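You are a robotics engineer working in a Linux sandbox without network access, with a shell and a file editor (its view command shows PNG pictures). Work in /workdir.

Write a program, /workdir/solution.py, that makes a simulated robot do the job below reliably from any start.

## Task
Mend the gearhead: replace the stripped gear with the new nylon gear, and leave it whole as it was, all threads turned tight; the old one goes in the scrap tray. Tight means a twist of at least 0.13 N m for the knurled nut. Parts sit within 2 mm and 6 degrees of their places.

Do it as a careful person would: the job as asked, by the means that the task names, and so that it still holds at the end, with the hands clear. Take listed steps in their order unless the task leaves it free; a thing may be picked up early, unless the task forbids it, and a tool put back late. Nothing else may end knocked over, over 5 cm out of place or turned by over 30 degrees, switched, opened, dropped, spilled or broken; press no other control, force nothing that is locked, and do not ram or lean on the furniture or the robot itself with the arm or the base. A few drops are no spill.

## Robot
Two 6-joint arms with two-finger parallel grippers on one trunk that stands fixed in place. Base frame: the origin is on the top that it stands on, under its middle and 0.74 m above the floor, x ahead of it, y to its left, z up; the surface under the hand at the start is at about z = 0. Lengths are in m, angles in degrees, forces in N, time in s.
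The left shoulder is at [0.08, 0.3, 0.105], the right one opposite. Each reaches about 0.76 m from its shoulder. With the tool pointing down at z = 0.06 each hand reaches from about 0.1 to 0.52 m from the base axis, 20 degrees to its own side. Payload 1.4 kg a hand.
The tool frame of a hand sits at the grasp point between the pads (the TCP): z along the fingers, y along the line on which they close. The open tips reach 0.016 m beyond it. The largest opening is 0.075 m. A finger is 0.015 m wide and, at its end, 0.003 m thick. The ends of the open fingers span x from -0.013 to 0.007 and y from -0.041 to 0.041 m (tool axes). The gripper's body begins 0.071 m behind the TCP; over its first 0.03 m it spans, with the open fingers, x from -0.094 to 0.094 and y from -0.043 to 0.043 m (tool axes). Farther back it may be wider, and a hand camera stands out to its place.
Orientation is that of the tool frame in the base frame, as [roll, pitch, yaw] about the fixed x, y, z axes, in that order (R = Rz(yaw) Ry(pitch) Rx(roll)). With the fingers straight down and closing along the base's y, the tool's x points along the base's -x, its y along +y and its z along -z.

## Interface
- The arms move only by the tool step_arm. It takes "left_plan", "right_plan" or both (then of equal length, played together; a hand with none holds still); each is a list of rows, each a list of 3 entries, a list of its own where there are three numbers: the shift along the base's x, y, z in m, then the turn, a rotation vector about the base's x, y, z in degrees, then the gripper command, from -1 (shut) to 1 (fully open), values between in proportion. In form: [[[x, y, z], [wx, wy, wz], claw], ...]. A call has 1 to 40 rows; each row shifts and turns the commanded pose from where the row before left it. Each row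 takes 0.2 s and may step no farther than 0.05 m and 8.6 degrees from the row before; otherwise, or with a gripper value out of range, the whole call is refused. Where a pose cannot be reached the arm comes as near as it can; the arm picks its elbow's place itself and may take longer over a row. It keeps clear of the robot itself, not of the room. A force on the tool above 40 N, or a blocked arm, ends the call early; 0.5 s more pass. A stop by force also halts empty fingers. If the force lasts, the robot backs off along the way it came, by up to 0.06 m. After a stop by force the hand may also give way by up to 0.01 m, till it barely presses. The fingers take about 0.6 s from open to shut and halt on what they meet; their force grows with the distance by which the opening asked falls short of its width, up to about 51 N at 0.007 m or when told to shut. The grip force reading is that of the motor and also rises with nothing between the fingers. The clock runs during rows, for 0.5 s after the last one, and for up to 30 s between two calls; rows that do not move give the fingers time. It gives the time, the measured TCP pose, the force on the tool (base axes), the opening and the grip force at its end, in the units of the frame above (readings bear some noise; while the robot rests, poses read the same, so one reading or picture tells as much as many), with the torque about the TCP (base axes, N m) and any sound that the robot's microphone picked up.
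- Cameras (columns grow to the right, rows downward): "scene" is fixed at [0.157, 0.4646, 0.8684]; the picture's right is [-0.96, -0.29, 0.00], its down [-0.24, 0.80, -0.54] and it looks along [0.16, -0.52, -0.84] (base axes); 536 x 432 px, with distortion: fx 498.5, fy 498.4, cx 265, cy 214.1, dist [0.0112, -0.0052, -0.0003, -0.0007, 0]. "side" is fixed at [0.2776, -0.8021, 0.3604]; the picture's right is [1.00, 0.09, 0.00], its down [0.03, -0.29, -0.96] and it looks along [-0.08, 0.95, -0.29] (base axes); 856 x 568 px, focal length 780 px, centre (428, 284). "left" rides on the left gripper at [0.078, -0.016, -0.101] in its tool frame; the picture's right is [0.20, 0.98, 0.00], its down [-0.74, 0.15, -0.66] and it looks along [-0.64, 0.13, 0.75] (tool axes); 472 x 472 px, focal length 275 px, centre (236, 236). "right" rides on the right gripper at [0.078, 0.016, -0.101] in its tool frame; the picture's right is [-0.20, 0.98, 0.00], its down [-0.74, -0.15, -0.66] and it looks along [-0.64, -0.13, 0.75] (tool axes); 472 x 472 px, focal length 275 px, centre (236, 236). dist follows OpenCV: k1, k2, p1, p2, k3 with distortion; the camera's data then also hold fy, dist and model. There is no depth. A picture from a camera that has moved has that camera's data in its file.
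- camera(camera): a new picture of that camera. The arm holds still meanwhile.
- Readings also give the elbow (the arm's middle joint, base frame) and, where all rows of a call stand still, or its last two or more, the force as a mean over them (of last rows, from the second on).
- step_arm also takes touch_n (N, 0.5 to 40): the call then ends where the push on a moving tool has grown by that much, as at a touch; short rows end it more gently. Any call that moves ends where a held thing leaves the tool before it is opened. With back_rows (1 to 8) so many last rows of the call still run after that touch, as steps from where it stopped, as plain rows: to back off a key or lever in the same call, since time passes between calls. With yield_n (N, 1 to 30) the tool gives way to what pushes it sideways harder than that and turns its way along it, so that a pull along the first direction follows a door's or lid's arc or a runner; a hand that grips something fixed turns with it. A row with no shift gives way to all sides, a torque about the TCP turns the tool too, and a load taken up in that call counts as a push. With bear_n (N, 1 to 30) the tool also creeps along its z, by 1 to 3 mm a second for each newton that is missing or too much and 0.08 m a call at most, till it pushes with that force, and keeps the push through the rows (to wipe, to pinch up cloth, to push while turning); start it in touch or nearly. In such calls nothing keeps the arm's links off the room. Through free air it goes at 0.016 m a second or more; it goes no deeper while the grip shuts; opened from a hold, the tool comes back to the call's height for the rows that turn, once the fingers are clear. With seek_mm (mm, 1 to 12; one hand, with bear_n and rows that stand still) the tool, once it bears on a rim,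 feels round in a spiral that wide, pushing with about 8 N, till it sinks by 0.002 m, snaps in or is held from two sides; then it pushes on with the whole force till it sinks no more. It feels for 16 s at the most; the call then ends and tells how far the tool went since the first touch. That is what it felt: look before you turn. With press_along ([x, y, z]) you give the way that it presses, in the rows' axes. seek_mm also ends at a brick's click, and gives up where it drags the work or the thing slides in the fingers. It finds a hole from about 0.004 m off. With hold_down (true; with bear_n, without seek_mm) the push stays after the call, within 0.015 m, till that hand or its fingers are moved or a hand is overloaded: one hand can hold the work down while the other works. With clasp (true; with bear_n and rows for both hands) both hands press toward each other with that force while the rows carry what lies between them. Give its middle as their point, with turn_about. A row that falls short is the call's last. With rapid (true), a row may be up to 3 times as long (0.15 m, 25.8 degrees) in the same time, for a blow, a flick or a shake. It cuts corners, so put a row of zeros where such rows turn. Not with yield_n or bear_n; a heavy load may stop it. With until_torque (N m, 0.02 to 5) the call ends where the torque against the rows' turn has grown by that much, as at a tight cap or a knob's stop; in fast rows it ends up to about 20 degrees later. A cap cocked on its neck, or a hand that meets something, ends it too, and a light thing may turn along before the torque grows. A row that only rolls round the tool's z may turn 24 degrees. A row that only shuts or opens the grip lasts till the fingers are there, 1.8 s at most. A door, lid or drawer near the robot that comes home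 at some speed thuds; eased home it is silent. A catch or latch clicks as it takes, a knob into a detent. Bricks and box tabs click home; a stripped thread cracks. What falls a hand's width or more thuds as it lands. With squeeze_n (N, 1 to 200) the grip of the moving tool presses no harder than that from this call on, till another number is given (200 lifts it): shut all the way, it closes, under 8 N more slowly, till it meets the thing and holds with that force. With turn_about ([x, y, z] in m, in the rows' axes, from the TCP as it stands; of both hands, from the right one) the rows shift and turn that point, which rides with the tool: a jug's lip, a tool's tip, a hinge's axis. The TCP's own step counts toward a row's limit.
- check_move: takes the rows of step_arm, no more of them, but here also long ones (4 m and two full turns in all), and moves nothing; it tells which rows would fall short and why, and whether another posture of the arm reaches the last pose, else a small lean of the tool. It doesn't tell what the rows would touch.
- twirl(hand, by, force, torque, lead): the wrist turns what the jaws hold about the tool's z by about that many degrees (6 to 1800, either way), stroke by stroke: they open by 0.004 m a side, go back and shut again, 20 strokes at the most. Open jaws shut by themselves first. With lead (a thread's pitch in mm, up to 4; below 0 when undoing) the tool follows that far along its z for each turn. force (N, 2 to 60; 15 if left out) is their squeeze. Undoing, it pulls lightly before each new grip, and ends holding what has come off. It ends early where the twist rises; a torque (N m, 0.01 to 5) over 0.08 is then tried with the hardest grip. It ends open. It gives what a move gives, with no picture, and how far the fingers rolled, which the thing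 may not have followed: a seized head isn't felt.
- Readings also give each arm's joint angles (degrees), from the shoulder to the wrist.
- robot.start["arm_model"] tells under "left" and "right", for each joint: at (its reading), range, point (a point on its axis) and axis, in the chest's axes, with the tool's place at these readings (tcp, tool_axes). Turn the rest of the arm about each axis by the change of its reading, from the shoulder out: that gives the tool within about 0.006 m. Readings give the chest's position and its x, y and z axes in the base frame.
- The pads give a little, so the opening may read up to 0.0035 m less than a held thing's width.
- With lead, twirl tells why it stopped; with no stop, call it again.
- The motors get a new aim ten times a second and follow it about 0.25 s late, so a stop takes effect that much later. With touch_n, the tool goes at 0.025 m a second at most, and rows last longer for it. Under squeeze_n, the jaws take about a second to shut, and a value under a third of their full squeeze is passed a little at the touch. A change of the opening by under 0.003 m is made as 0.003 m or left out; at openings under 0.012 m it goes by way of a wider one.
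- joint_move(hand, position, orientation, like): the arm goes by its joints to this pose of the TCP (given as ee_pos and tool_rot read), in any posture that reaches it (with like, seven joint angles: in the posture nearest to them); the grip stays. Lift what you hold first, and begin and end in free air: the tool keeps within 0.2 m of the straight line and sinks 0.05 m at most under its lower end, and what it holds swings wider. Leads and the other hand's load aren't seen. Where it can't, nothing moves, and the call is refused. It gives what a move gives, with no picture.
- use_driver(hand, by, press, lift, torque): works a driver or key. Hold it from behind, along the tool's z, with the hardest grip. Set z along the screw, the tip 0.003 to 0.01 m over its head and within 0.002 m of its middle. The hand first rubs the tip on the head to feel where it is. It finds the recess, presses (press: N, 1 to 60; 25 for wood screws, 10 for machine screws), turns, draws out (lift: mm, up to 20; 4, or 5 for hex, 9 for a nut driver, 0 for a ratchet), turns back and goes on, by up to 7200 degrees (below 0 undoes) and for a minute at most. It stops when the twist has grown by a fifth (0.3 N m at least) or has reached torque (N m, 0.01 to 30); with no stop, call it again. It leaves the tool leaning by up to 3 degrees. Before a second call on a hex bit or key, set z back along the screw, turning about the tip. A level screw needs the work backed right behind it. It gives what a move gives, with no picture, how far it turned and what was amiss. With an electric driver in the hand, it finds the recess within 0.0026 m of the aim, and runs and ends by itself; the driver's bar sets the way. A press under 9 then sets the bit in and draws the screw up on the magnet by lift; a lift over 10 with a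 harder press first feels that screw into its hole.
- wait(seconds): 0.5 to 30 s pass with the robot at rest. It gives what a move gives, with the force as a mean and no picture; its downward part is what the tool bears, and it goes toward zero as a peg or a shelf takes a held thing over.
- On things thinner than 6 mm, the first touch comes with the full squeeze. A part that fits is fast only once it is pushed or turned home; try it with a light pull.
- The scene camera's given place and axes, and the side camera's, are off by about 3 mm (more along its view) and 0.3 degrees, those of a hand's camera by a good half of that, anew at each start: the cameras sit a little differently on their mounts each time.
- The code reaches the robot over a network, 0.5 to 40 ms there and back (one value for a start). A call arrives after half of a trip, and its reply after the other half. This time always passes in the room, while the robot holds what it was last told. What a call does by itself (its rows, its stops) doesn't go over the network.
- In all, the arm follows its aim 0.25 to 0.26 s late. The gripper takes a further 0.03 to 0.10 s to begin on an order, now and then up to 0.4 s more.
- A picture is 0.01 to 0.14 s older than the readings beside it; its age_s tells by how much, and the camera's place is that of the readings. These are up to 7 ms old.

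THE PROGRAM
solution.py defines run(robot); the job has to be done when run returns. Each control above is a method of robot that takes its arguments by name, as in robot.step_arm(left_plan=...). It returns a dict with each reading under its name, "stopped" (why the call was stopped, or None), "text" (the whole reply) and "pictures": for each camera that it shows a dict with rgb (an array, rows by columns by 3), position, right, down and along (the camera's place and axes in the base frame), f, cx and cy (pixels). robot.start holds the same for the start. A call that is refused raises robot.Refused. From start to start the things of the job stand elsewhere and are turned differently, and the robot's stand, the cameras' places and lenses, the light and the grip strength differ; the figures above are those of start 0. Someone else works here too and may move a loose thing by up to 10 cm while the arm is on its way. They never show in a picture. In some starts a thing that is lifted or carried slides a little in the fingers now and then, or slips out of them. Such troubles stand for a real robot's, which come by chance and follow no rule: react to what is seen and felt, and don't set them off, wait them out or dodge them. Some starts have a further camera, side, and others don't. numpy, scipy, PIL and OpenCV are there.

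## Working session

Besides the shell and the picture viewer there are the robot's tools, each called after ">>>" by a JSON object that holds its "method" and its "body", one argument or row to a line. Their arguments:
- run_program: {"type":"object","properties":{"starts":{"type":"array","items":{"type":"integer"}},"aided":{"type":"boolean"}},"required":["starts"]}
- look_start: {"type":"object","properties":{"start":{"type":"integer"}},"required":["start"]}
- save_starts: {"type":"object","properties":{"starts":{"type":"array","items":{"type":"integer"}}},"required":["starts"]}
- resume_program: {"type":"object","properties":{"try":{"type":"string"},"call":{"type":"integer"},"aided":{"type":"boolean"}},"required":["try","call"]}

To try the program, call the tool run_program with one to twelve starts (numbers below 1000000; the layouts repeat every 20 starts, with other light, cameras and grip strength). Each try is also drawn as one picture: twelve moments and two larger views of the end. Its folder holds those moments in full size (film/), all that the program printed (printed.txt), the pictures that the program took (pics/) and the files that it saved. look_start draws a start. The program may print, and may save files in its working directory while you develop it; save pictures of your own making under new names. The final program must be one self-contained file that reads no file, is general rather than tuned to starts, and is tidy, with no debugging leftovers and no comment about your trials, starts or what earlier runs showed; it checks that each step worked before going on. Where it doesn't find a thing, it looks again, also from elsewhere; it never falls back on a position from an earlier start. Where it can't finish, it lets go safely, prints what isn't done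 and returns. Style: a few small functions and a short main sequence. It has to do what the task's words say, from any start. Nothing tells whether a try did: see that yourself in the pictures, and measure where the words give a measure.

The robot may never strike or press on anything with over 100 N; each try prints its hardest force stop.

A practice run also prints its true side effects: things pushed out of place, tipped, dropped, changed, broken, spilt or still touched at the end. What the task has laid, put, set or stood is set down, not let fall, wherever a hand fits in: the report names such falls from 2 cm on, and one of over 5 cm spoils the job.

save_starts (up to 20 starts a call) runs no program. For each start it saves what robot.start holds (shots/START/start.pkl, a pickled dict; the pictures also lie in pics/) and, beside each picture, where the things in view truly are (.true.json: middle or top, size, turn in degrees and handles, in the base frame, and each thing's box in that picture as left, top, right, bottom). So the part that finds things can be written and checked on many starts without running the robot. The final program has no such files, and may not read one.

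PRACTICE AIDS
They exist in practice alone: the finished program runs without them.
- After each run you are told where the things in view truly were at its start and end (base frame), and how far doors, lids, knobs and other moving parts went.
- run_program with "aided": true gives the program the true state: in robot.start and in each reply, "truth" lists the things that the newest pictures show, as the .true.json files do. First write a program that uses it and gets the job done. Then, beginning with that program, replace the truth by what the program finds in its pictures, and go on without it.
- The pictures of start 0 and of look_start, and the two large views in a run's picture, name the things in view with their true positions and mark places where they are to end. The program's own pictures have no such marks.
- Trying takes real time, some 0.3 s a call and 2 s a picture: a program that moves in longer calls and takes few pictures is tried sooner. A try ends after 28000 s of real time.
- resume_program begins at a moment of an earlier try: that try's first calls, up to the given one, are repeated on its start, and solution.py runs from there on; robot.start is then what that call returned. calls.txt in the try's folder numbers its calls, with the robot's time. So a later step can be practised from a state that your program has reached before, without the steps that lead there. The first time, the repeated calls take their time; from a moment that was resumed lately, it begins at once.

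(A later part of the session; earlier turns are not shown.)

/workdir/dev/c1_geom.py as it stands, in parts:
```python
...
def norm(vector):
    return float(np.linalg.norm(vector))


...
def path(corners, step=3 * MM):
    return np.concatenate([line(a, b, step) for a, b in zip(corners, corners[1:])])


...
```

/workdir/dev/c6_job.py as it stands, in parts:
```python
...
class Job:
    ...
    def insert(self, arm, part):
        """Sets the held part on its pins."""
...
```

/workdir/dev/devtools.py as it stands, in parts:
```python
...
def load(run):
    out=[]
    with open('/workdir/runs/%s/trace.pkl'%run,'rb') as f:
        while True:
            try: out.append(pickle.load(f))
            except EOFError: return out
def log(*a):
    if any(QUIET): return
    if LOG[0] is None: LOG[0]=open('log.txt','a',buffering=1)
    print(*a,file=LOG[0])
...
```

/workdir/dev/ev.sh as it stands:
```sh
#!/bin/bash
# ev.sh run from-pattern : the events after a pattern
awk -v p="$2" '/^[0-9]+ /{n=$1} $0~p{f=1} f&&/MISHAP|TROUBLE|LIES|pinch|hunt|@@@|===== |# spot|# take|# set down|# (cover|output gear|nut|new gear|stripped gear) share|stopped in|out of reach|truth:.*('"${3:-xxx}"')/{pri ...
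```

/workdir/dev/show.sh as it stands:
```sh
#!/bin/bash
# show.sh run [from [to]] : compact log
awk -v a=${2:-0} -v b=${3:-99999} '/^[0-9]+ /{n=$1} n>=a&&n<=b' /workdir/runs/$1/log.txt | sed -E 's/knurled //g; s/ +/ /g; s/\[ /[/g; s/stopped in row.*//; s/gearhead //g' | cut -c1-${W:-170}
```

```bash
cd /workdir && grep -h "gear share\|nut share\|cover share" runs/023_start140/log.txt | cut -c1-60 | tr '\n' ';' ; echo; W=230 bash dev/show.sh 023_start140 615 650 | grep -v "# locate\|# at"; ls runs/023_start140/fits | grep new_gear
```

```text
  # stripped gear share 0.54 n 108 [ 0.   0.2 -0.  -0.  -0.1;  # stripped gear share 0.52 n 103 [ -0.5   0.2   0.   -0.1 ;  # stripped gear share 0.57 n 115 [ 0.2  0.2  0.  -0.  -0.1;  # stripped gear share 0.73 n 147 [-0.   0.5  0.  -0.1 -0.1;  # stripped gear share 0.76 n 151 [-0.3 -0.2  0.1  0.  -0.2;  # stripped gear share 0.85 n 170 [ 0.1 -0.1  0.  -0.2  0.1;  # stripped gear share 0.88 n 175 [ 0.4 -0.1  0.   0.1  0.1;  # new gear share 0.68 n 135 [-0.2 -0.2  0.   0.1 -0.1  5.3;  # new gear share 0.69 n 137 [ 0.2  0.3  0.1 -0.2 -0.1 13.8;  # new gear share 0.70 n 141 [-0.2 -0.4  0.   0.  -0.1 -5.2;  # new gear share 0.71 n 142 [-0.2  0.3  0.  -0.1 -0.1 -5.4;  # new gear share 0.64 n 127 [ 0.1  0.4  0.1 -0.  -0.3  1.6;  # new gear share 0.62 n 125 [-0.2  0.1  0.1 -0.  -0.3  1.5;  # new gear share 0.68 n 136 [-0.4  0.2  0.  -0.1 -0.2 -6.4;  # new gear share 0.68 n 136 [-0.3 -0.3  0.  -0.  -0.2 -5.9;  # new gear share 0.64 n 127 [-0.   0.   0.1 -0.2 -0.1 12. ;  # new gear share 0.62 n 125 [ 0.3  0.4  0.1 -0.1 -0.2  7.6;  # new gear share 0.80 n 160 [  0.2   0.2   0.    0.1  -0. ;  # new gear share 0.82 n 164 [ 0.2 -0.2  0.2  0.  -0.2 -0.1;  # output gear share 0.74 n 111 [ 0.3 -0.5  0.   0.   0.1 -;  # output gear share 0.79 n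 114 [-0.2 -0.4  0.1  0.1 -0.2  ;  # output gear share 0.21 n 31 [-0.2 -0.4 -0.   0.   0.  -6;  # output gear share 0.22 n 33 [-0.3  0.1 -0.  -0.1  0.  -8;  # output gear share 0.21 n 31 [ 0.4 -0.1  0.   0.   0.  -1;  # output gear share 0.17 n 12 [-0.4 -0.2 -0.  -0.  -0.1  4;  # output gear share 0.11 n 16 [-0.2 -0.  -0.   0.  -0.  -3;
615 camera right
616 step r n5 d[-0.1 -0.7 1.7] w[1.4 1.6 50. ] g75.0 -> t764/1846 [326.4 -145. 119.7] F [0.1, 0.4, -1.0] Mz -0.03 o74.5 gf0 
617 camera right
618 step r n5 d[1.2 -1.2 1.3] w[1.2 1.5 49.9] g75.0 -> t765/1849 [326.7 -148. 121.7] F [-0.7, -0.8, 0.8] Mz -0.03 o74.5 gf0 
619 camera right
620 step r n5 d[1.4 -1. 0.2] w[1. 1.6 50. ] g75.0 -> t767/1852 [329.4 -148.7 120.3] F [2.5, 1.3, 1.2] Mz -0.04 o74.5 gf0 
621 camera right
622 step r n5 d[0.8 -0.1 -1.1] w[0.9 1.8 50.1] g75.0 -> t768/1855 [330.4 -149.2 120.3] F [1.3, 1.2, 1.3] Mz -0.04 o74.5 gf0 
623 camera right
 # LIES output gear score 0.20 [329. -126. 44.] tilt 90 views 5
 # pinch 2.94 [315.66 -147.49 54.19] [0.28 0.55 -0.79] 0.04 22.5
624 step r n7 d[-6.5 -3.5 -6.6] w[43.5 3.6 -74.8] g58.0 -> t774/1867 [323.3 -152.5 114. ] F [-0.2, 1.2, -0.9] Mz -0.02 o57.4 gf0 
625 camera right
626 step r n1 d[-1.8 0.2 -31. ] w[0.8 -0.3 0.3] g58.0 -> t774/1869 [321.8 -151.3 84.3] F [2.3, 0.8, -0.4] Mz 0.02 o57.4 gf0 
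627 camera right
628 step r n3 d[-1. 0.1 -32.2] w[-0.1 0.3 0.1] g58.0 -> t776/1873 [319.1 -152. 53. ] F [-1.9, -0.5, 0.8] Mz 0.0 o57.4 gf0 
629 step r n1 d[1.2 0.6 -3.7] w[-0.1 0.1 0.2] g58.0 -> t776/1874 [321.8 -150.4 49.6] F [-0.6, -0.2, -0.1] Mz 0.0 o57.4 gf0 
630 step r n1 d[-1. -0.3 -1.1] w[-0.1 0. 0.2] g58.0 -> t777/1875 [320.4 -150.9 47.5] F [0.0, 0.1, -0.2] Mz -0.01 o57.4 gf0 
 # take [0.23 -0.35 0.58]
631 step r n2 d[0. 0. 0.] w[0. 0. 0.] g0.0 -> t779/1878 [318.7 -150. 47.2] F [0.46, -0.1, 1.38] Mz -0.03 o43.7 gf51 
 truth: output gear [314, -150, 46] t90 y146
632 camera right
633 step r n5 d[0.3 -0.1 21.4] w[0. 0. 0.] g0.0 -> t780/1883 [317.9 -150.2 63.6] F [0.2, 0.8, -1.9] Mz 0.01 o43.7 gf51 
 truth: output gear [314, -150, 63] t90 y146
 # carry [109.48 109.55 109.55 109.55 109.55 109.62 109.73 109.73 109.73 109.72 85.5 85.5 85.5 85.5 85.5 85.5 85.5 85.5 85.5 85.5 85.5 85.5 85.5 85.5 85.5 69.53]
634 step r n26 d[40. -97.5 -8.8] w[31.7 85. -148. ] g0.0 -> t786/1896 [358.4 -248.2 57.5] F [-0.6, -0.2, -0.5] Mz 0.03 o43.7 gf50 
 truth: output gear [360, -246, 63] t24 y24
635 camera right
 truth: output gear [360, -246, 63] t23 y24
 # spot [352.62 -253.87 2.86] 0 107
636 step r n2 d[-0.7 -3. -27. ] w[0.3 -1. -0.5] g0.0 -> t787/1900 [357.5 -252.7 30.6] F [0.1, 0.8, -0.2] Mz -0.02 o43.7 gf51 
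 truth: output gear [359, -250, 36] t23 y23
637 step r n1 d[0.2 1. -3. ] w[0.2 -0. 0.2] g0.0 -> t788/1902 [357.2 -252. 26.6] F [-0.8, 0.5, -0.9] Mz 0.0 o43.7 gf51 
 truth: output gear [359, -250, 32] t23 y23
638 step r n1 d[0.4 1. -3. ] w[0.2 -0. 0.2] g0.0 -> t789/1904 [357.4 -251.2 22.7] F [0.1, 0.4, 0.3] Mz 0.01 o43.7 gf51 
 truth: output gear [360, -249, 29] t23 y23
639 step r n1 d[0.2 0.9 -3. ] w[0.1 -0.1 0.1] g0.0 -> t789/1905 [359.5 -251.1 21.5] F [-0.3, -0.3, 1.7] Mz -0.02 o43.7 gf51 
 truth: output gear [362, -248, 27] t22 y24
640 step r n1 d[-1. 0.1 -3. ] w[-0.2 0. -0. ] g0.0 -> t790/1907 [360.3 -250. 20.9] F [1.3, -2.2, 3.3] Mz -0.01 o43.7 gf51 
641 step r n1 d[-1.5 -0.1 -3. ] w[-0.3 0.3 -0. ] g0.0 -> t791/1909 [360.5 -249.6 20.7] F [-0.6, -0.8, 3.5] Mz -0.02 o43.7 gf50 
 truth: output gear [362, -248, 27] t21 y24
642 step r n1 d[-1.5 -0.8 -3. ] w[-0.3 0.3 -0.1] g0.0 -> t792/1911 [360.5 -248.9 20.6] F [-1.3, -0.3, 2.9] Mz 0.01 o43.7 gf51 
 truth: output gear [363, -247, 27] t21 y24
643 step r n1 d[4.3 1.1 5.6] w[1.2 -1.3 0.1] g0.0 -> t792/1913 [361. -248.6 21.1] F [-0.9, 0.3, 1.7] Mz 0.0 o43.7 gf51 
 # set down -1.46
644 step r n3 d[0.3 -0.3 29.9] w[0. 0. 0.] g53.7 -> t794/1915 [360.9 -248.8 46.2] F [0.3, 0.0, -0.8] Mz -0.01 o53.8 gf0 
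 truth: output gear [358, -256, 26] t0 y24
 # TROUBLE the right hand cannot reach [0.356 -0.25 0.125]
645 step r n1 d[0. 0. 0.] w[0. 0. 0.] g63.8 -> t795/1918 [360.3 -248.4 46.5] F [-0.57, 0.02, -0.46] Mz -0.01 o63.8 gf0 
646 step r n1 d[0. 0. 0.] w[0. 0. 0.] g73.8 -> t796/1919 [360.6 -248.4 47.3] F [-0.78, -0.14, -0.31] Mz 0.0 o73.6 gf0 
647 step r n1 d[0. 0. 0.] w[0. 0. 0.] g75.0 -> t797/1920 [360.7 -248.4 47.3] F [-0.63, -0.27, -0.48] Mz 0.0 o73.6 gf0 
374_new_gear.jpg
407_new_gear.jpg
442_new_gear.jpg
478_new_gear.jpg
514_new_gear.jpg
549_new_gear.jpg
551_new_gear.jpg
```

View /workdir/runs/023_start140/fits/442_new_gear.jpg

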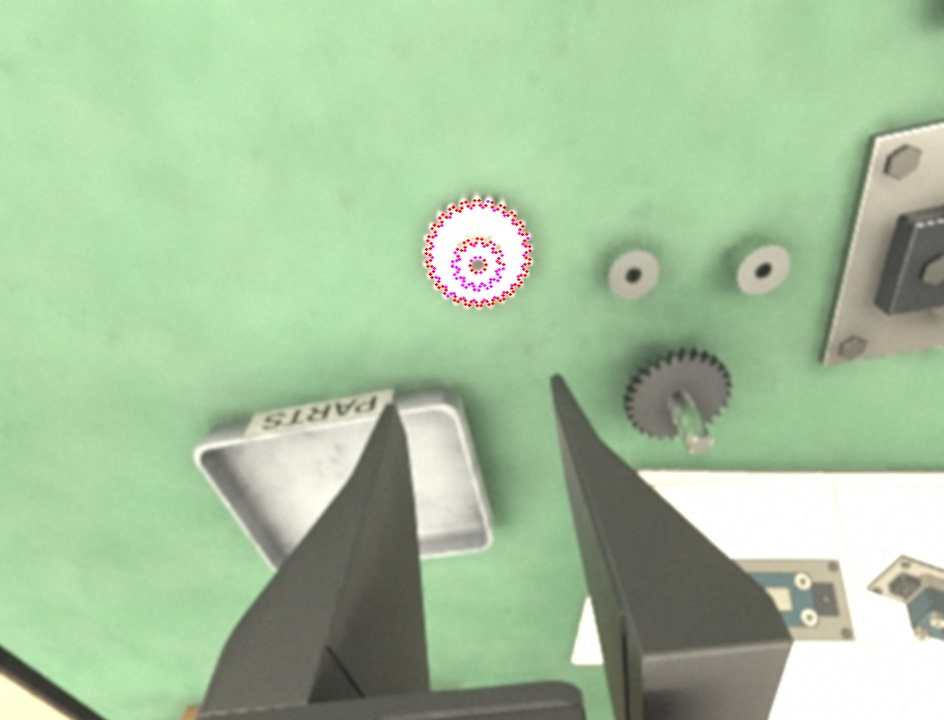

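```bash
cd /workdir && for r in runs/01[3489]_* runs/02*; do [ -f $r/log.txt ] || continue; awk -v r=$(basename $r) '/^[0-9]+ /{n=$1} /=====/{st=$0} /@@@@@/{inj=n+1} /MISHAP.*(slipped|slid)/{ if (n!=inj) print r, n, st, "|", $0}' $r/log.txt; done | sed -E 's/ +/ /g'; ls -d runs/01[3489]_* runs/02* | wc -l; echo; W=200 bash dev/ev.sh 023_start135 "put on output" "output" | grep -v "0 0$" | head -40
```

```text
014_start41 354 ===== put on output gear | # MISHAP the output gear has slipped from the fingers
018_start108 257 ===== take off output gear | # MISHAP the output gear has slipped from the fingers
018_start124 243 ===== take off cover | # MISHAP the cover has slipped from the fingers
021_start108 357 ===== put on output gear | # MISHAP the output gear has slipped from the fingers
021_start111 397 ===== put on cover | # MISHAP the cover has slipped from the fingers
021_start111 687 ===== put on cover | # MISHAP the cover has slipped from the fingers
022_start111 397 ===== put on output gear | # MISHAP the output gear has slipped from the fingers
022_start111 435 ===== put on output gear | # MISHAP the output gear has slipped from the fingers
73

379: ===== put on output gear
381: # output gear share 0.93 n 139 [-0.3 -0. 0. -0.1 -0.2 -2.8] [275.892 -231.249 0.008] -74.81421482800592
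383: # output gear share 0.91 n 125 [-0.1 0.2 0.1 -0.6 0.1 4.1] [276.362 -231.379 0.097] -74.57854323346353
388: # take [-0.07 1.18 0.08]
389: truth: output gear [277, -230, 26] t1 y-165
390: @@@@@ injected drop of output gear
391: truth: nut [301, -177, 7] t0 y43 | output gear [295, -183, 22] t90 y-65
391: # MISHAP the output gear has slipped from the fingers
392: truth: output gear [331, -299, 17] t120 y-6
394: # output gear share 0.18 n 26 [-0.2 -0.4 -0. 0.1 -0.1 -1.6] [316.63 -61.343 24.465] -7.760926290710633
394: # output gear share 0.20 n 29 [0.1 0.2 0. -0. 0. -2.6] [316.901 -62.135 27.53 ] -3.8182452516049517
394: # output gear share 0.18 n 24 [-0.5 0.4 0. -0.1 -0.1 7.2] [316.332 -60.542 30.535] -3.258321047935398
406: # LIES output gear score 0.00 [342. 43. 8.] tilt 46 views 5
408: # hunt output gear 0.13 0.03400253 [263.47 -64.4 0. ]
408: # hunt output gear 0.22 0.013638821 [434.39 89.98 0. ]
408: # hunt output gear 0.22 0.013638821 [434.39 89.98 0. ]
409: # hunt output gear 0.13 0.15787742 [362.69 -64.4 0. ]
409: # hunt output gear 0.22 0.2539053 [313.12 -257.3 0. ]
409: # hunt output gear 0.22 0.2539053 [313.12 -257.3 0. ]
418: # hunt output gear 0.22 0.35917848 [526.27 -99.28 0. ]
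418: # hunt output gear 0.22 0.35917848 [526.27 -99.28 0. ]
423: # hunt output gear 0.22 0.49944502 [314.95 -284.87 0. ]
425: # output gear share 0.19 n 20 [-0.6 -0.4 -0.1 0. -0. 0.5] [426.027 -313.218 -0.064] 4.029001860205176
435: # LIES output gear score 0.10 [319. -129. 46.] tilt 150 views 5
435: # pinch 6.52 [332.14 -139.41 40.78] [-0.4 0.49 -0.78] 0.04 67.5
447: # LIES output gear score 0.01 [327. -4. 34.] tilt 68 views 5
447: # hunt output gear 0.22 0.017487518 [182.65 -180.13 0. ]
449: # hunt output gear 0.22 0.007502308 [377.43 -10.16 0. ]
449: # hunt output gear 0.22 0.007502308 [377.43 -10.16 0. ]
452: # hunt output gear 0.22 0.03449907 [465.63 102.85 0. ]
452: # hunt output gear 0.22 0.03449907 [465.63 102.85 0. ]
455: # hunt output gear 0.22 0.0128782615 [382.94 -115.82 0. ]
455: # hunt output gear 0.22 0.0128782615 [382.94 -115.82 0. ]
465: # hunt output gear 0.22 0.16583747 [324.14 -290.38 0. ]
465: # hunt output gear 0.22 0.16583747 [324.14 -290.38 0. ]
470: # hunt output gear 0.22 0.152817 [471.14 95.5 0. ]
470: # hunt output gear 0.22 0.152817 [471.14 95.5 0. ]
480: # hunt output gear 0.22 0.027672514 [460.12 80.8 0. ]
480: # hunt output gear 0.22 0.027672514 [460.12 80.8 0. ]
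482: # hunt output gear 0.22 0.052539818 [456.44 124.9 0. ]
```

```bash
cd /workdir && for s in 133 134 136; do echo "#### $s"; W=200 bash dev/ev.sh 023_start$s "@@@" "xx" | grep -v "set down\|# spot\|nut share\|=====\|new gear share\|stripped gear share" | head -40; done; python3 - <<'E'
import sys; sys.path.insert(0,'dev')
import devtools
tr=devtools.load('023_start134'); last=None
for k,(n,kw,r) in enumerate(tr):
    for x in r.get('truth') or []:
        if 'leaflet' in x['name'] and x.get('centre')!=last: last=x['centre']; print(k,last,r.get('right_ee_pos'),r.get('right_tool_rot'),r.get('right_wrist_force'))
E
```

```text
#### 133
238: @@@@@ injected drop of cover
239: # MISHAP the cover has slipped from the fingers
244: # cover share 0.25 n 25 [0.5 -0.1 0. -0.1 0.2 4.8] [301.932 -246.711 0.043] -65.72306108617127
255: # LIES cover score 0.76 [259. -139. 47.] tilt 8 views 5
255: # pinch 1.14 [262.61 -139.32 73.77] [-0.14 0. -0.99] 0.06 0.0
257: # cover share 0.20 n 26 [0.1 0.7 0.1 0. 0.1 -3.1] [290.597 -47.472 0.111] 63.823610069819665
267: # LIES cover score 0.79 [257. -138. 50.] tilt 12 views 5
267: # pinch 1.58 [262.98 -138.28 76.24] [-0.21 0. -0.98] 0.06 0.0
275: # take [0.8 -0.54 0.79]
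292: # cover share 0.96 n 152 [0.5 0.3 -0. 0.5 0.2 1.9] [165.238 -106.114 -0.018] 0.10926988810173228
294: # cover share 0.97 n 153 [-0.5 1.2 0.1 0.4 -0. 1.7] [165.276 -105.926 0.061] 0.09965809818621225
299: # take [0.6 0.13 0.89]
318: # take [-0.13 -0.7 -1.17]
338: # take [-0.41 -0.37 -2.07]
365: # LIES stripped gear score 0.68 [84. -79. 0.] tilt 0 views 5
365: # pinch 2.18 [82.53 -79.3 15.25] [0.13 0.03 -0.99] 0.04 0.0
371: 371 step r n1 d[0.4 1.1 -4. ] w[-0.1 0.1 -0.2] g55.0 -> t507/1212 [68.8 -52.1 25.3] F [0.1, -1.2, -0.6] Mz 0.0 o54.8 gf0 right hand out of reach, approached as far as the arm can: row 1 (row 1: t
371: # MISHAP the right hand was stopped on its way
387: # LIES stripped gear score 0.68 [85. -80. 0.] tilt 0 views 5
387: # pinch 2.3 [83.87 -82.62 15.02] [0.07 0.25 -0.97] 0.04 0.0
390: 390 step r n2 d[-1.6 0.9 -74.3] w[-0.1 -0.1 0.5] g55.0 -> t533/1263 [65. -52.6 65.2] F [1.1, -0.2, 1.1] Mz 0.02 o54.8 gf0 right hand out of reach, approached as far as the arm can: row 2 (row 2: 
390: # MISHAP the right hand was stopped on its way
400: # take [-0.24 -0.26 -0.75]
426: # take [-1.27 -0.55 0.61]
458: # output gear share 0.81 n 121 [0.4 -0.3 0.1 0.2 0.1 -1.1] [260.454 -390.612 0.053] -90.92960472169348
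460: # output gear share 0.68 n 95 [-0.6 0.6 0.1 -0.3 0.1 34. ] [260.441 -391.199 0.075] -90.98119956526969
460: # output gear share 0.70 n 98 [-0.2 -0.7 0.1 0.2 0.1 -30.5] [260.44 -391.096 0.111] -90.67622298075955
470: # LIES output gear score 0.63 [260. -391. 0.] tilt 0 views 5
470: # pinch 0.08 [258.91 -389.91 30.13] [0.11 -0.07 -0.99] 0.04 0.0
476: # take [-0.4 0.64 0.04]
479: @@@@@ injected drop of output gear
480: # MISHAP the output gear has slipped from the fingers
484: # output gear share 0.39 n 58 [-0.4 -0.1 -0. 0. -0.1 -2.4] [253.55 -378.814 -0.02 ] -0.6406956490069906
484: # output gear share 0.39 n 59 [-0.1 0.2 -0. -0. -0. -0.4] [253.497 -378.876 -0.005] -0.5273154037629025
494: # LIES output gear score 0.50 [262. -389. 5.] tilt 45 views 5
494: # pinch 0.88 [251.31 -377.41 29.76] [0.14 -0.24 -0.96] 0.04 0.0
500: # take [0.48 0.61 0.26]
515: # output gear share 0.82 n 123 [-0.2 -0.6 0.1 0. -0.1 -8. ] [259.869 -391.514 0.054] -28.722602520532178
517: # output gear share 0.79 n 112 [-0.4 0.3 0.1 0.2 -0.1 -29.4] [259.87 -392.35 0.144] -28.405680864809376
520: # take [0.75 -0.22 -0.95]
#### 134
260: @@@@@ injected drop of output gear
261: # MISHAP the output gear has slipped from the fingers
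264: # output gear share 0.72 n 108 [-0.2 -0.3 0. 0.1 -0.2 3.1] [269.663 -159.349 24.502] 0.07509009726953914
264: # output gear share 0.67 n 101 [-0.5 -0.3 -0. 0.2 -0.1 -1.2] [269.331 -160.695 27.456] -0.16565510728006544
264: # output gear share 0.47 n 71 [0.5 -0.4 -0. 0.2 0.2 -7.2] [271.084 -160.836 30.454] -6.51044713221565
276: # LIES output gear score 0.43 [273. -156. 23.] tilt 14 views 5
276: # pinch 0.89 [269.52 -161.3 52.44] [0.09 0.09 -0.99] 0.04 0.0
284: # take [0.09 0.16 1.04]
302: # output gear share 0.86 n 129 [0.2 -0.3 0. -0.1 0.1 11.2] [336.351 -336.855 0.027] -72.68754029966516
304: # output gear share 0.82 n 116 [-0.5 0.4 0. -0.3 -0. 1.7] [335.972 -337.147 0.034] -72.59220716473635
309: # take [-0.13 0.58 1.75]
330: # take [0.66 -1.69 0.37]
354: # take [0.62 1.82 -1.38]
377: # take [0.25 -0.33 -0.95]
416: # output gear share 0.77 n 115 [-0.5 -0. 0. -0.1 -0.1 -1.8] [363.889 -224.257 0.012] -0.3476446520205337
418: # output gear share 0.83 n 119 [-0. 0.4 0. -0.1 0.2 -0.2] [364.072 -224.305 0.022] -0.36107239600505914
421: # take [0.43 -0.12 0.81]
423: @@@@@ injected drop of output gear
424: # MISHAP the output gear has slipped from the fingers
428: # output gear share 0.79 n 118 [0.1 -0.2 0. 0. 0.1 -7.8] [354.185 -218.673 0.026] 2.607140010164146
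430: # output gear share 0.79 n 112 [-0.1 -0.1 0. -0.3 0.1 -0.7] [354.233 -218.629 0.033] 2.5652622525216637
433: # take [-0.09 0.3 -0.31]
470: # cover share 0.97 n 154 [-0.3 0. 0. 0.2 0. 29.1] [163.711 -65.302 0. ] -0.33085652438073376
472: # cover share 0.91 n 143 [-0.4 -0.1 0. 0.5 -0. -4.7] [163.832 -64.865 0.002] -0.26894133631604633
475: # take [-0.01 -0.3 -1.95]
522: # take [-0.08 -0.5 -1.06]
597: # take [-0.26 -0.17 -0.85]
670: # take [-0.82 -1.86 1. ]
746: # take [0.63 0.19 0.79]
#### 136
255: @@@@@ injected drop of output gear
256: # MISHAP the output gear has slipped from the fingers
260: # output gear share 0.91 n 137 [0.6 -0. 0.1 -0.1 -0.1 7.1] [334.803 -228.236 0.053] -71.34943289080176
262: # output gear share 0.88 n 123 [0.5 -0.2 0.1 -0.4 0.3 2.1] [334.699 -228.232 0.083] -71.22627018174812
267: # take [0.46 -0.59 0.03]
287: # take [-0.37 0.92 -0.25]
308: # take [0.02 -0.26 -1.28]
332: # take [-0.45 0.49 -0.68]
367: # output gear share 0.91 n 136 [-0.6 0.1 0. -0.2 0.2 5.8] [355.184 -261.48 0.025] -89.6866802074296
369: # output gear share 0.89 n 126 [-0. 0.5 -0. -0.7 0. 29. ] [355.712 -263.797 -0.001] -90.02661218672667
372: # take [0.49 -0.09 -1.42]
399: # cover share 1.00 n 158 [-0.5 -0.6 0.2 0.3 -0.1 1.1] [125.451 -88.676 0.153] 0.06500981226285274
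401: # cover share 1.00 n 158 [-0.7 -0.4 0.3 0.1 -0.2 1.2] [125.245 -88.588 0.347] 0.0682438385342263
404: # take [-0.15 -0.16 -1.04]
406: @@@@@ injected drop of cover
407: # MISHAP the cover has slipped from the fingers
411: # cover share 0.28 n 43 [-0.9 0.1 0. 0.1 -0.2 20.1] [153.65 -86.083 0.047] 0.14967641113639046
411: # cover share 0.45 n 67 [-1. 0.1 -0. -0. -0.2 -24.2] [151.876 -83.231 -0.026] -2.3882781371621182
421: # LIES cover score 0.82 [154. -89. 0.] tilt 0 views 5
421: # pinch 0.11 [153.53 -89.04 27.32] [-0. -0. -1.] 0.06 0.0
427: # take [0.23 0.16 -1.24]
428: # MISHAP the cover is not in the fingers
440: # LIES cover score 0.78 [153. -90. 0.] tilt 0 views 5
440: # pinch 0.12 [153.46 -89.64 27.19] [-0. 0. -1.] 0.06 0.0
447: # take [0.9 -0.08 0.59]
463: # cover share 1.00 n 158 [0.7 0.2 0.2 0.3 0.2 8. ] [120.883 -87.82 0.19 ] 0.45652887879434134
465: # cover share 0.99 n 157 [0.6 -0.1 0.1 -0.5 0.2 5.3] [121.209 -88.27 0.096] 0.30453584009247836
468: # take [0.37 0.08 -0.81]
520: # take [0.67 -0.42 0.24]
594: # take [0.41 0.46 0.21]
655: # take [0.3 0.25 -0.8 ]
721: # take [1.23 0.72 1.17]
0 [0.532, -0.102, 0.133] [0.3886, -0.2202, 0.1203] [-179.9, -1.6, -180.0] [0.1, 0.1, -0.6]
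290 [0.537, -0.1, 0.133] [0.3391, -0.3347, 0.0421] [179.5, -7.3, -178.4] [-0.3, 0.4, 0.9]
291 [0.539, -0.1, 0.133] [0.3395, -0.3364, 0.0385] [179.7, -7.3, -178.9] [1.9, -0.6, 1.4]
292 [0.54, -0.1, 0.133] [0.3398, -0.3372, 0.0355] [179.7, -7.2, -179.0] [0.0, -0.3, 0.6]
293 [0.541, -0.099, 0.133] [0.3398, -0.3378, 0.0309] [-179.9, -6.9, -179.1] [-0.7, -0.1, 1.5]
295 [0.542, -0.098, 0.133] [0.3407, -0.3377, 0.0271] [-180.0, -7.1, -178.9] [-0.7, 0.0, 4.7]
300 [0.543, -0.096, 0.133] [0.3398, -0.3385, 0.0469] [-179.7, -7.1, -179.4] [0.7, -0.2, -2.2]
```

```bash
cd /workdir && cat > /tmp/sh.py <<'E'
import sys,re,glob,collections; sys.path.insert(0,'dev')
import devtools,numpy as np
N={'cover':'gearhead cover','new gear':'new nylon gear','nut':'knurled nut'}
st=collections.defaultdict(list)
for f in sorted(glob.glob('runs/02[123]_*/log.txt')+glob.glob('runs/01[89]_*/log.txt')):
    run=f.split('/')[1]; tr=devtools.load(run); n=0; last=None; mv=[]
    for k,(a,kw,r) in enumerate(tr):
        for x in r.get('truth') or []:
            if 'leaflet' in x['name'] and 'centre' in x:
                if last is None: last=np.array(x['centre'])
                if np.abs(np.array(x['centre'])-last).max()>.0015: last=np.array(x['centre']); mv.append(k)
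    if mv: print('LEAFLET',run,mv)
    for l in open(f):
        m=re.match(r'(\d+) ',l)
        if m: n=int(m[1])
        m=re.match(r'  # (cover|nut|output gear|new gear|stripped gear) share ([\d.]+) n (\d+) \[.*?\] \[(.*?)\]',l)
        if m and n<len(tr):
            p=np.array(m[4].split(),float)/1000; ts=[x for x in tr[n][2].get('truth') or [] if x['name']==N.get(m[1],m[1]) and 'centre' in x]
            if not ts: continue
            t=min(ts,key=lambda x:np.linalg.norm(x['centre'][:2]-p[:2])); d=np.linalg.norm(t['centre'][:2]-p[:2])
            cls='elsewhere' if d>.035 else 'upright' if t['tilt']<4 else 'flipped' if t['tilt']>170 else 'tilted'
            if p[2]>.01: cls='seat '+cls
            st[m[1],cls].append(float(m[2]))
for k in sorted(st): v=sorted(st[k]); print(k,len(v),v[:12] if 'upright' in k[1] else v[-10:])
E
python3 /tmp/sh.py
```

```text
LEAFLET 021_start100 [299]
LEAFLET 021_start104 [242]
LEAFLET 021_start109 [496]
LEAFLET 022_start111 [481]
LEAFLET 022_start117 [393, 395, 402, 410, 412, 414, 432, 433, 453, 455, 459]
LEAFLET 022_start120 [265, 270]
LEAFLET 023_start134 [290, 291, 293, 300]
('cover', 'elsewhere') 3 [0.2, 0.25, 0.28]
('cover', 'flipped') 23 [0.46, 0.46, 0.48, 0.49, 0.49, 0.49, 0.49, 0.5, 0.5, 0.5]
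('cover', 'seat elsewhere') 3 [0.36, 0.39, 0.44]
('cover', 'seat upright') 3 [0.13, 0.15, 0.16]
('cover', 'tilted') 8 [0.28, 0.45, 0.47, 0.49, 0.49, 0.51, 0.63, 0.66]
('cover', 'upright') 145 [0.29, 0.39, 0.4, 0.4, 0.41, 0.42, 0.42, 0.42, 0.42, 0.42, 0.43, 0.43]
('new gear', 'upright') 119 [0.62, 0.62, 0.64, 0.64, 0.68, 0.68, 0.68, 0.69, 0.7, 0.71, 0.8, 0.82]
('nut', 'elsewhere') 14 [0.27, 0.28, 0.3, 0.3, 0.32, 0.32, 0.35, 0.35, 0.35, 0.48]
('nut', 'seat elsewhere') 3 [0.27, 0.27, 0.32]
('nut', 'tilted') 17 [0.51, 0.51, 0.57, 0.57, 0.59, 0.59, 0.62, 0.62, 0.62, 0.65]
('nut', 'upright') 300 [0.76, 0.81, 0.84, 0.84, 0.84, 0.84, 0.84, 0.84, 0.86, 0.86, 0.86, 0.86]
('output gear', 'elsewhere') 15 [0.1, 0.11, 0.12, 0.13, 0.14, 0.16, 0.17, 0.17, 0.19, 0.19]
('output gear', 'seat elsewhere') 15 [0.2, 0.2, 0.21, 0.21, 0.21, 0.22, 0.22, 0.23, 0.23, 0.27]
('output gear', 'seat tilted') 3 [0.28, 0.3, 0.31]
('output gear', 'seat upright') 4 [0.47, 0.67, 0.72, 0.79]
('output gear', 'tilted') 35 [0.39, 0.41, 0.48, 0.49, 0.49, 0.49, 0.49, 0.5, 0.5, 0.65]
('output gear', 'upright') 137 [0.27, 0.27, 0.28, 0.36, 0.68, 0.69, 0.69, 0.69, 0.69, 0.7, 0.72, 0.72]
('stripped gear', 'flipped') 20 [0.38, 0.38, 0.39, 0.39, 0.4, 0.41, 0.41, 0.41, 0.43, 0.43]
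('stripped gear', 'tilted') 3 [0.52, 0.54, 0.57]
('stripped gear', 'upright') 131 [0.6, 0.64, 0.65, 0.67, 0.67, 0.69, 0.69, 0.69, 0.69, 0.69, 0.7, 0.7]
```

```bash
cd /workdir && python3 - <<'E'
import sys; sys.path.insert(0,'dev')
import devtools
for run in '021_start100 021_start104 021_start109 022_start111 022_start120'.split():
  tr=devtools.load(run); last=None; print(run)
  for k,(n,kw,r) in enumerate(tr):
    for x in r.get('truth') or []:
        if 'leaflet' in x['name'] and x.get('centre')!=last: last=x['centre']; print('  ',k,last,x['yaw'],r.get('right_ee_pos'),r.get('right_tool_rot'),r.get('right_wrist_force'))
E
grep -c "cover share 0\.[2-6]" runs/02[123]_*/log.txt runs/01[89]_*/log.txt | grep -v ":0"; grep -c "stripped gear share 0\.6\|stripped gear share 0\.7[01]" runs/02[123]_*/log.txt runs/01[89]_*/log.txt | grep -v ":0";  W=200 bash dev/show.sh 023_start136 405 446 | grep -v "# locate\|# at\|camera"
```

```text
021_start100
   0 [0.548, -0.09, 0.133] -102.0 [0.3955, -0.296, 0.1217] [179.5, -2.4, 180.0] [0.5, 0.0, 0.5]
   298 [0.549, -0.09, 0.133] -102.0 [0.374, -0.2365, 0.0432] [-177.8, -0.4, 144.5] [-0.8, 0.4, 3.2]
   299 [0.55, -0.09, 0.133] -102.0 [0.3733, -0.2364, 0.0412] [-177.5, -0.9, 144.5] [-0.2, -0.1, 2.0]
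021_start104
   0 [0.573, -0.016, 0.133] -79.0 [0.3971, -0.2966, 0.1205] [179.8, -2.0, 179.9] [0.5, 0.3, 0.3]
   242 [0.578, -0.014, 0.133] -79.0 [0.328, -0.0702, 0.1245] [178.3, -1.4, -91.8] [0.6, 1.7, 0.2]
021_start109
   0 [0.569, -0.093, 0.133] -101.0 [0.3992, -0.2962, 0.119] [179.7, -1.6, 180.0] [0.1, -0.5, 0.9]
   495 [0.57, -0.093, 0.133] -101.0 [0.4004, -0.2399, 0.0206] [-178.2, 8.7, -132.6] [0.0, -0.1, 1.5]
   496 [0.571, -0.093, 0.133] -101.0 [0.4021, -0.2395, 0.0194] [-177.9, 9.1, -132.5] [-0.8, -0.6, 1.8]
   498 [0.572, -0.093, 0.133] -101.0 [0.4026, -0.2401, 0.0175] [-178.0, 8.7, -132.6] [2.2, -0.3, 5.2]
022_start111
   0 [0.532, -0.149, 0.133] -100.0 [0.3941, -0.2965, 0.1245] [179.7, -2.3, 179.8] [0.4, 0.2, -0.1]
   481 [0.534, -0.147, 0.133] -100.0 [0.3524, -0.2659, 0.0614] [-174.7, -31.8, 100.4] [0.1, -0.3, -0.1]
022_start120
   0 [0.548, -0.09, 0.133] -102.0 [0.3958, -0.2962, 0.1216] [179.6, -2.4, 180.0] [-0.4, -0.3, -1.2]
   263 [0.549, -0.09, 0.133] -102.0 [0.3705, -0.2786, 0.0489] [-179.5, -2.4, -164.5] [1.6, 1.3, 0.9]
   265 [0.55, -0.09, 0.133] -102.0 [0.371, -0.2779, 0.0452] [-179.4, -2.1, -164.5] [0.5, 0.7, 1.7]
   266 [0.551, -0.09, 0.133] -102.0 [0.3698, -0.2778, 0.041] [-179.4, -2.2, -164.5] [-4.3, -0.1, 1.9]
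   270 [0.552, -0.091, 0.133] -101.0 [0.3715, -0.2777, 0.0623] [-179.5, -2.6, -164.9] [-0.7, -0.3, -0.9]
runs/021_start105/log.txt:2
runs/021_start111/log.txt:43
runs/022_start113/log.txt:1
runs/022_start114/log.txt:18
runs/022_start116/log.txt:1
runs/023_start132/log.txt:2
runs/023_start133/log.txt:2
runs/023_start136/log.txt:2
runs/023_start138/log.txt:8
runs/021_start107/log.txt:2
runs/023_start133/log.txt:4
runs/023_start137/log.txt:14
runs/018_start146/log.txt:1
405 step r n2 d[0. 0. 0.] w[0. 0. 0.] g0.0 -> t529/1278 [124. -108.7 28.9] F [0.19, -0.53, 0.19] Mz 0.04 o57.8 gf53 
 truth: cover [123, -86, 17] t0 y-90
 # hold share 1.00 n 125 [0.1 0. -0.1 -0.5 -0.3 -0.8] [-18.448 0.034 28.692] [0.09 -0.015]
 # carry [61.75 61.75 70.73 110.5 123.23 123.23 123.23]
@@@@@ injected drop of cover
407 step r n4 d[47.1 1.6 40.8] w[0.2 0.5 -2.6] g65.8 -> t530/1282 [170.1 -106. 68.7] F [-1.0, -0.7, -0.7] Mz -0.01 o65.7 gf0 
 truth: cover [150, -87, 24] t14 y-94 | nut [185, -117, 7] t1 y137
 # MISHAP the cover has slipped from the fingers
408 step r n1 d[0. 0. 0.] w[0. 0. 0.] g75.0 -> t531/1284 [170.5 -106.1 68.2] F [-0.65, -0.87, -0.8] Mz 0.02 o74.9 gf0 
409 step r n4 d[-2.2 1.2 54.2] w[0.1 -0. 0.2] g75.0 -> t533/1286 [169.8 -106.8 120.4] F [0.3, -0.3, -0.1] Mz -0.02 o74.9 gf0 
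410 step r n3 d[-0.4 0.8 0. ] w[-0. 0. 0.2] g75.0 -> t534/1287 [169.9 -106.4 121.7] F [-1.0, -2.9, -1.8] Mz -0.02 o74.9 gf0 
 # search cover 0.02 0.92301965
 # cover share 0.28 n 43 [-0.9 0.1 0. 0.1 -0.2 20.1] [153.65 -86.083 0.047] 0.14967641113639046
 # search cover 0.13 0.9963482
 # cover share 0.45 n 67 [-1. 0.1 -0. -0. -0.2 -24.2] [151.876 -83.231 -0.026] -2.3882781371621182
412 step r n6 d[0.5 17.2 -1.6] w[2.5 0.9 74.3] g75.0 -> t536/1291 [170. -87.3 120.5] F [1.3, 1.6, 0.3] Mz -0.04 o74.9 gf0 
414 step r n5 d[0.7 0.2 1.7] w[-1.6 -0.7 -49.8] g75.0 -> t538/1295 [168.9 -89.9 122.3] F [-1.7, -1.7, -1.0] Mz 0.06 o74.9 gf0 
416 step r n5 d[-1.1 -0.1 1. ] w[-1.8 -0.3 -50.2] g75.0 -> t539/1300 [168.6 -87.7 123.1] F [-0.7, -1.0, -1.1] Mz 0.06 o74.9 gf0 
418 step r n5 d[-1.1 0.6 0.6] w[-1.8 -0.2 -49.9] g75.0 -> t541/1303 [168.9 -87. 123.7] F [-1.0, -1.9, -1.4] Mz 0.02 o74.9 gf0 
420 step r n5 d[-0.9 0.8 -0.5] w[-2. -0. -50.] g75.0 -> t543/1307 [169.5 -84.9 124. ] F [-0.1, 1.3, 0.0] Mz -0.02 o74.9 gf0 
 # LIES cover score 0.82 [154. -89. 0.] tilt 0 views 5
 # pinch 0.11 [153.53 -89.04 27.32] [-0. -0. -1.] 0.06 0.0
422 step r n9 d[-16.6 -5.5 -0.3] w[4.4 0.3 123.9] g73.0 -> t547/1315 [151.9 -90.6 123.2] F [-0.3, 2.7, 1.5] Mz -0.04 o74.9 gf0 
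424 step r n2 d[-1.1 -0.7 -60.8] w[0.1 -0.1 0.6] g73.0 -> t548/1318 [150.1 -91.1 63.9] F [-0.3, 0.4, 1.6] Mz -0.05 o74.9 gf0 
426 step r n3 d[0.5 0.2 -32.7] w[-0.4 0.1 -0.1] g73.0 -> t549/1321 [150.3 -91.8 31.3] F [-0.4, -1.5, 0.6] Mz -0.03 o74.9 gf0 
427 step r n1 d[0.4 0.6 -3. ] w[0.3 -0.2 -0.2] g73.0 -> t550/1322 [150.4 -91.1 28.5] F [0.9, 0.6, 2.0] Mz 0.03 o74.9 gf0 
 # take [0.23 0.16 -1.24]
428 step r n2 d[0. 0. 0.] w[0. 0. 0.] g0.0 -> t551/1324 [149.4 -90.9 28.2] F [-0.33, -0.26, 0.34] Mz 0.0 o62.4 gf53 
 truth: cover [148, -87, 23] t14 y-94
 # MISHAP the cover is not in the fingers
429 step r n1 d[0. 0. 0.] w[0. 0. 0.] g72.4 -> t552/1325 [150.6 -91.4 28.1] F [0.01, 0.32, 0.42] Mz -0.03 o72.3 gf0 
430 step r n5 d[-0.7 -0.5 96.3] w[-0.2 0.2 0.1] g72.4 -> t554/1327 [149.9 -91.2 121.9] F [0.2, -0.8, 0.0] Mz 0.03 o72.3 gf0 
431 step r n6 d[1. 0.5 -1.9] w[3. 0.8 79.3] g75.0 -> t556/1329 [150.4 -89.2 122.1] F [1.4, 2.4, 1.5] Mz 0.01 o74.9 gf0 
433 step r n5 d[-0.1 -0.2 1.3] w[-1.7 -0.6 -50. ] g75.0 -> t557/1332 [149.1 -93.6 122.4] F [-0.6, -1.8, -0.5] Mz 0.01 o74.9 gf0 
435 step r n5 d[-0.5 -0.1 1.2] w[-1.7 -0.4 -50.1] g75.0 -> t559/1336 [149.2 -92. 123.7] F [-0.2, 2.1, 1.6] Mz 0.01 o74.9 gf0 
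437 step r n5 d[-1.3 0.8 0.5] w[-1.8 -0.2 -50. ] g75.0 -> t560/1339 [148.4 -89.2 123.8] F [0.8, 2.2, 1.5] Mz 0.03 o74.9 gf0 
439 step r n5 d[-0.7 1.1 -0.3] w[-1.9 -0.1 -49.9] g75.0 -> t562/1342 [149.3 -87.5 123.8] F [1.2, 1.7, 0.7] Mz 0.01 o74.9 gf0 
 # LIES cover score 0.78 [153. -90. 0.] tilt 0 views 5
 # pinch 0.12 [153.46 -89.64 27.19] [-0. 0. -1.] 0.06 0.0
441 step r n8 d[2.3 -2.2 -0.7] w[4.5 0.2 119.9] g73.0 -> t566/1350 [151. -92.3 123.5] F [-0.3, -3.5, -1.1] Mz -0.04 o74.9 gf0 
443 step r n2 d[-0.7 0.4 -61.7] w[0.1 -0.1 0.5] g73.0 -> t568/1353 [150.8 -91.6 63.4] F [0.0, 1.8, 1.3] Mz 0.0 o74.9 gf0 
445 step r n3 d[-0.1 -0.1 -32.6] w[-0.2 0. 0.3] g73.0 -> t569/1355 [149.5 -91.9 30.5] F [0.1, 0.2, 0.7] Mz -0.01 o74.9 gf0 
446 step r n1 d[0.9 0.2 -2.8] w[0.1 -0. -0.1] g73.0 -> t570/1356 [149.9 -90.2 27.9] F [0.2, -0.6, 1.2] Mz 0.0 o74.9 gf0 
```

View /workdir/runs/023_start136/fits/421_lies.jpg

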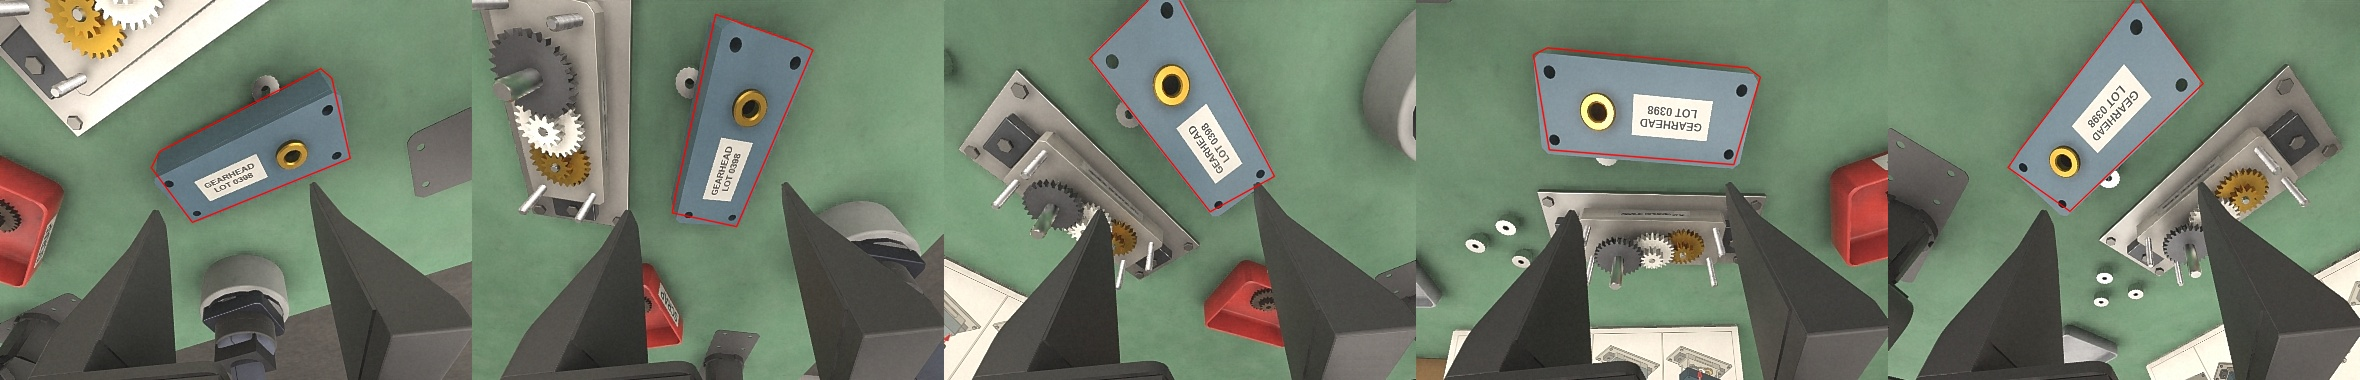

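```bash
cd /workdir && (python3 dev/dumplies.py 023_start130 023_start132 023_start133 023_start134 023_start135 > /tmp/d22.txt 2>&1 &  python3 dev/dumplies.py 023_start136 023_start137 023_start138 023_start139 023_start140 > /tmp/d21.txt 2>&1; wait); grep -v trying /tmp/d22.txt /tmp/d21.txt
```

```text
/tmp/d22.txt:023_start130 05 ok 3
/tmp/d22.txt:023_start130 08 ok 5
/tmp/d22.txt:023_start132 05 ok 2
/tmp/d22.txt:023_start132 09 ok 3
/tmp/d22.txt:023_start133 04 ok 2
/tmp/d22.txt:023_start133 06 ok 4
/tmp/d22.txt:023_start133 08 ok 6
/tmp/d22.txt:023_start134 05 ok 1
/tmp/d22.txt:023_start135 08 Trouble('the output gear is not to be found') 29
/tmp/d21.txt:023_start136 09 ok 2
/tmp/d21.txt:023_start137 05 ok 3
/tmp/d21.txt:023_start137 06 ok 10
/tmp/d21.txt:023_start137 08 ok 11
/tmp/d21.txt:023_start138 09 Trouble('the cover cannot be picked up') 12
/tmp/d21.txt:023_start139 07 Trouble('the new gear is not to be found') 29
/tmp/d21.txt:023_start140 06 ok 2
/tmp/d21.txt:023_start140 07 ok 7
/tmp/d21.txt:023_start140 08 Trouble('the right hand cannot reach [ 0.356 -0.25   0.125]') 9
```

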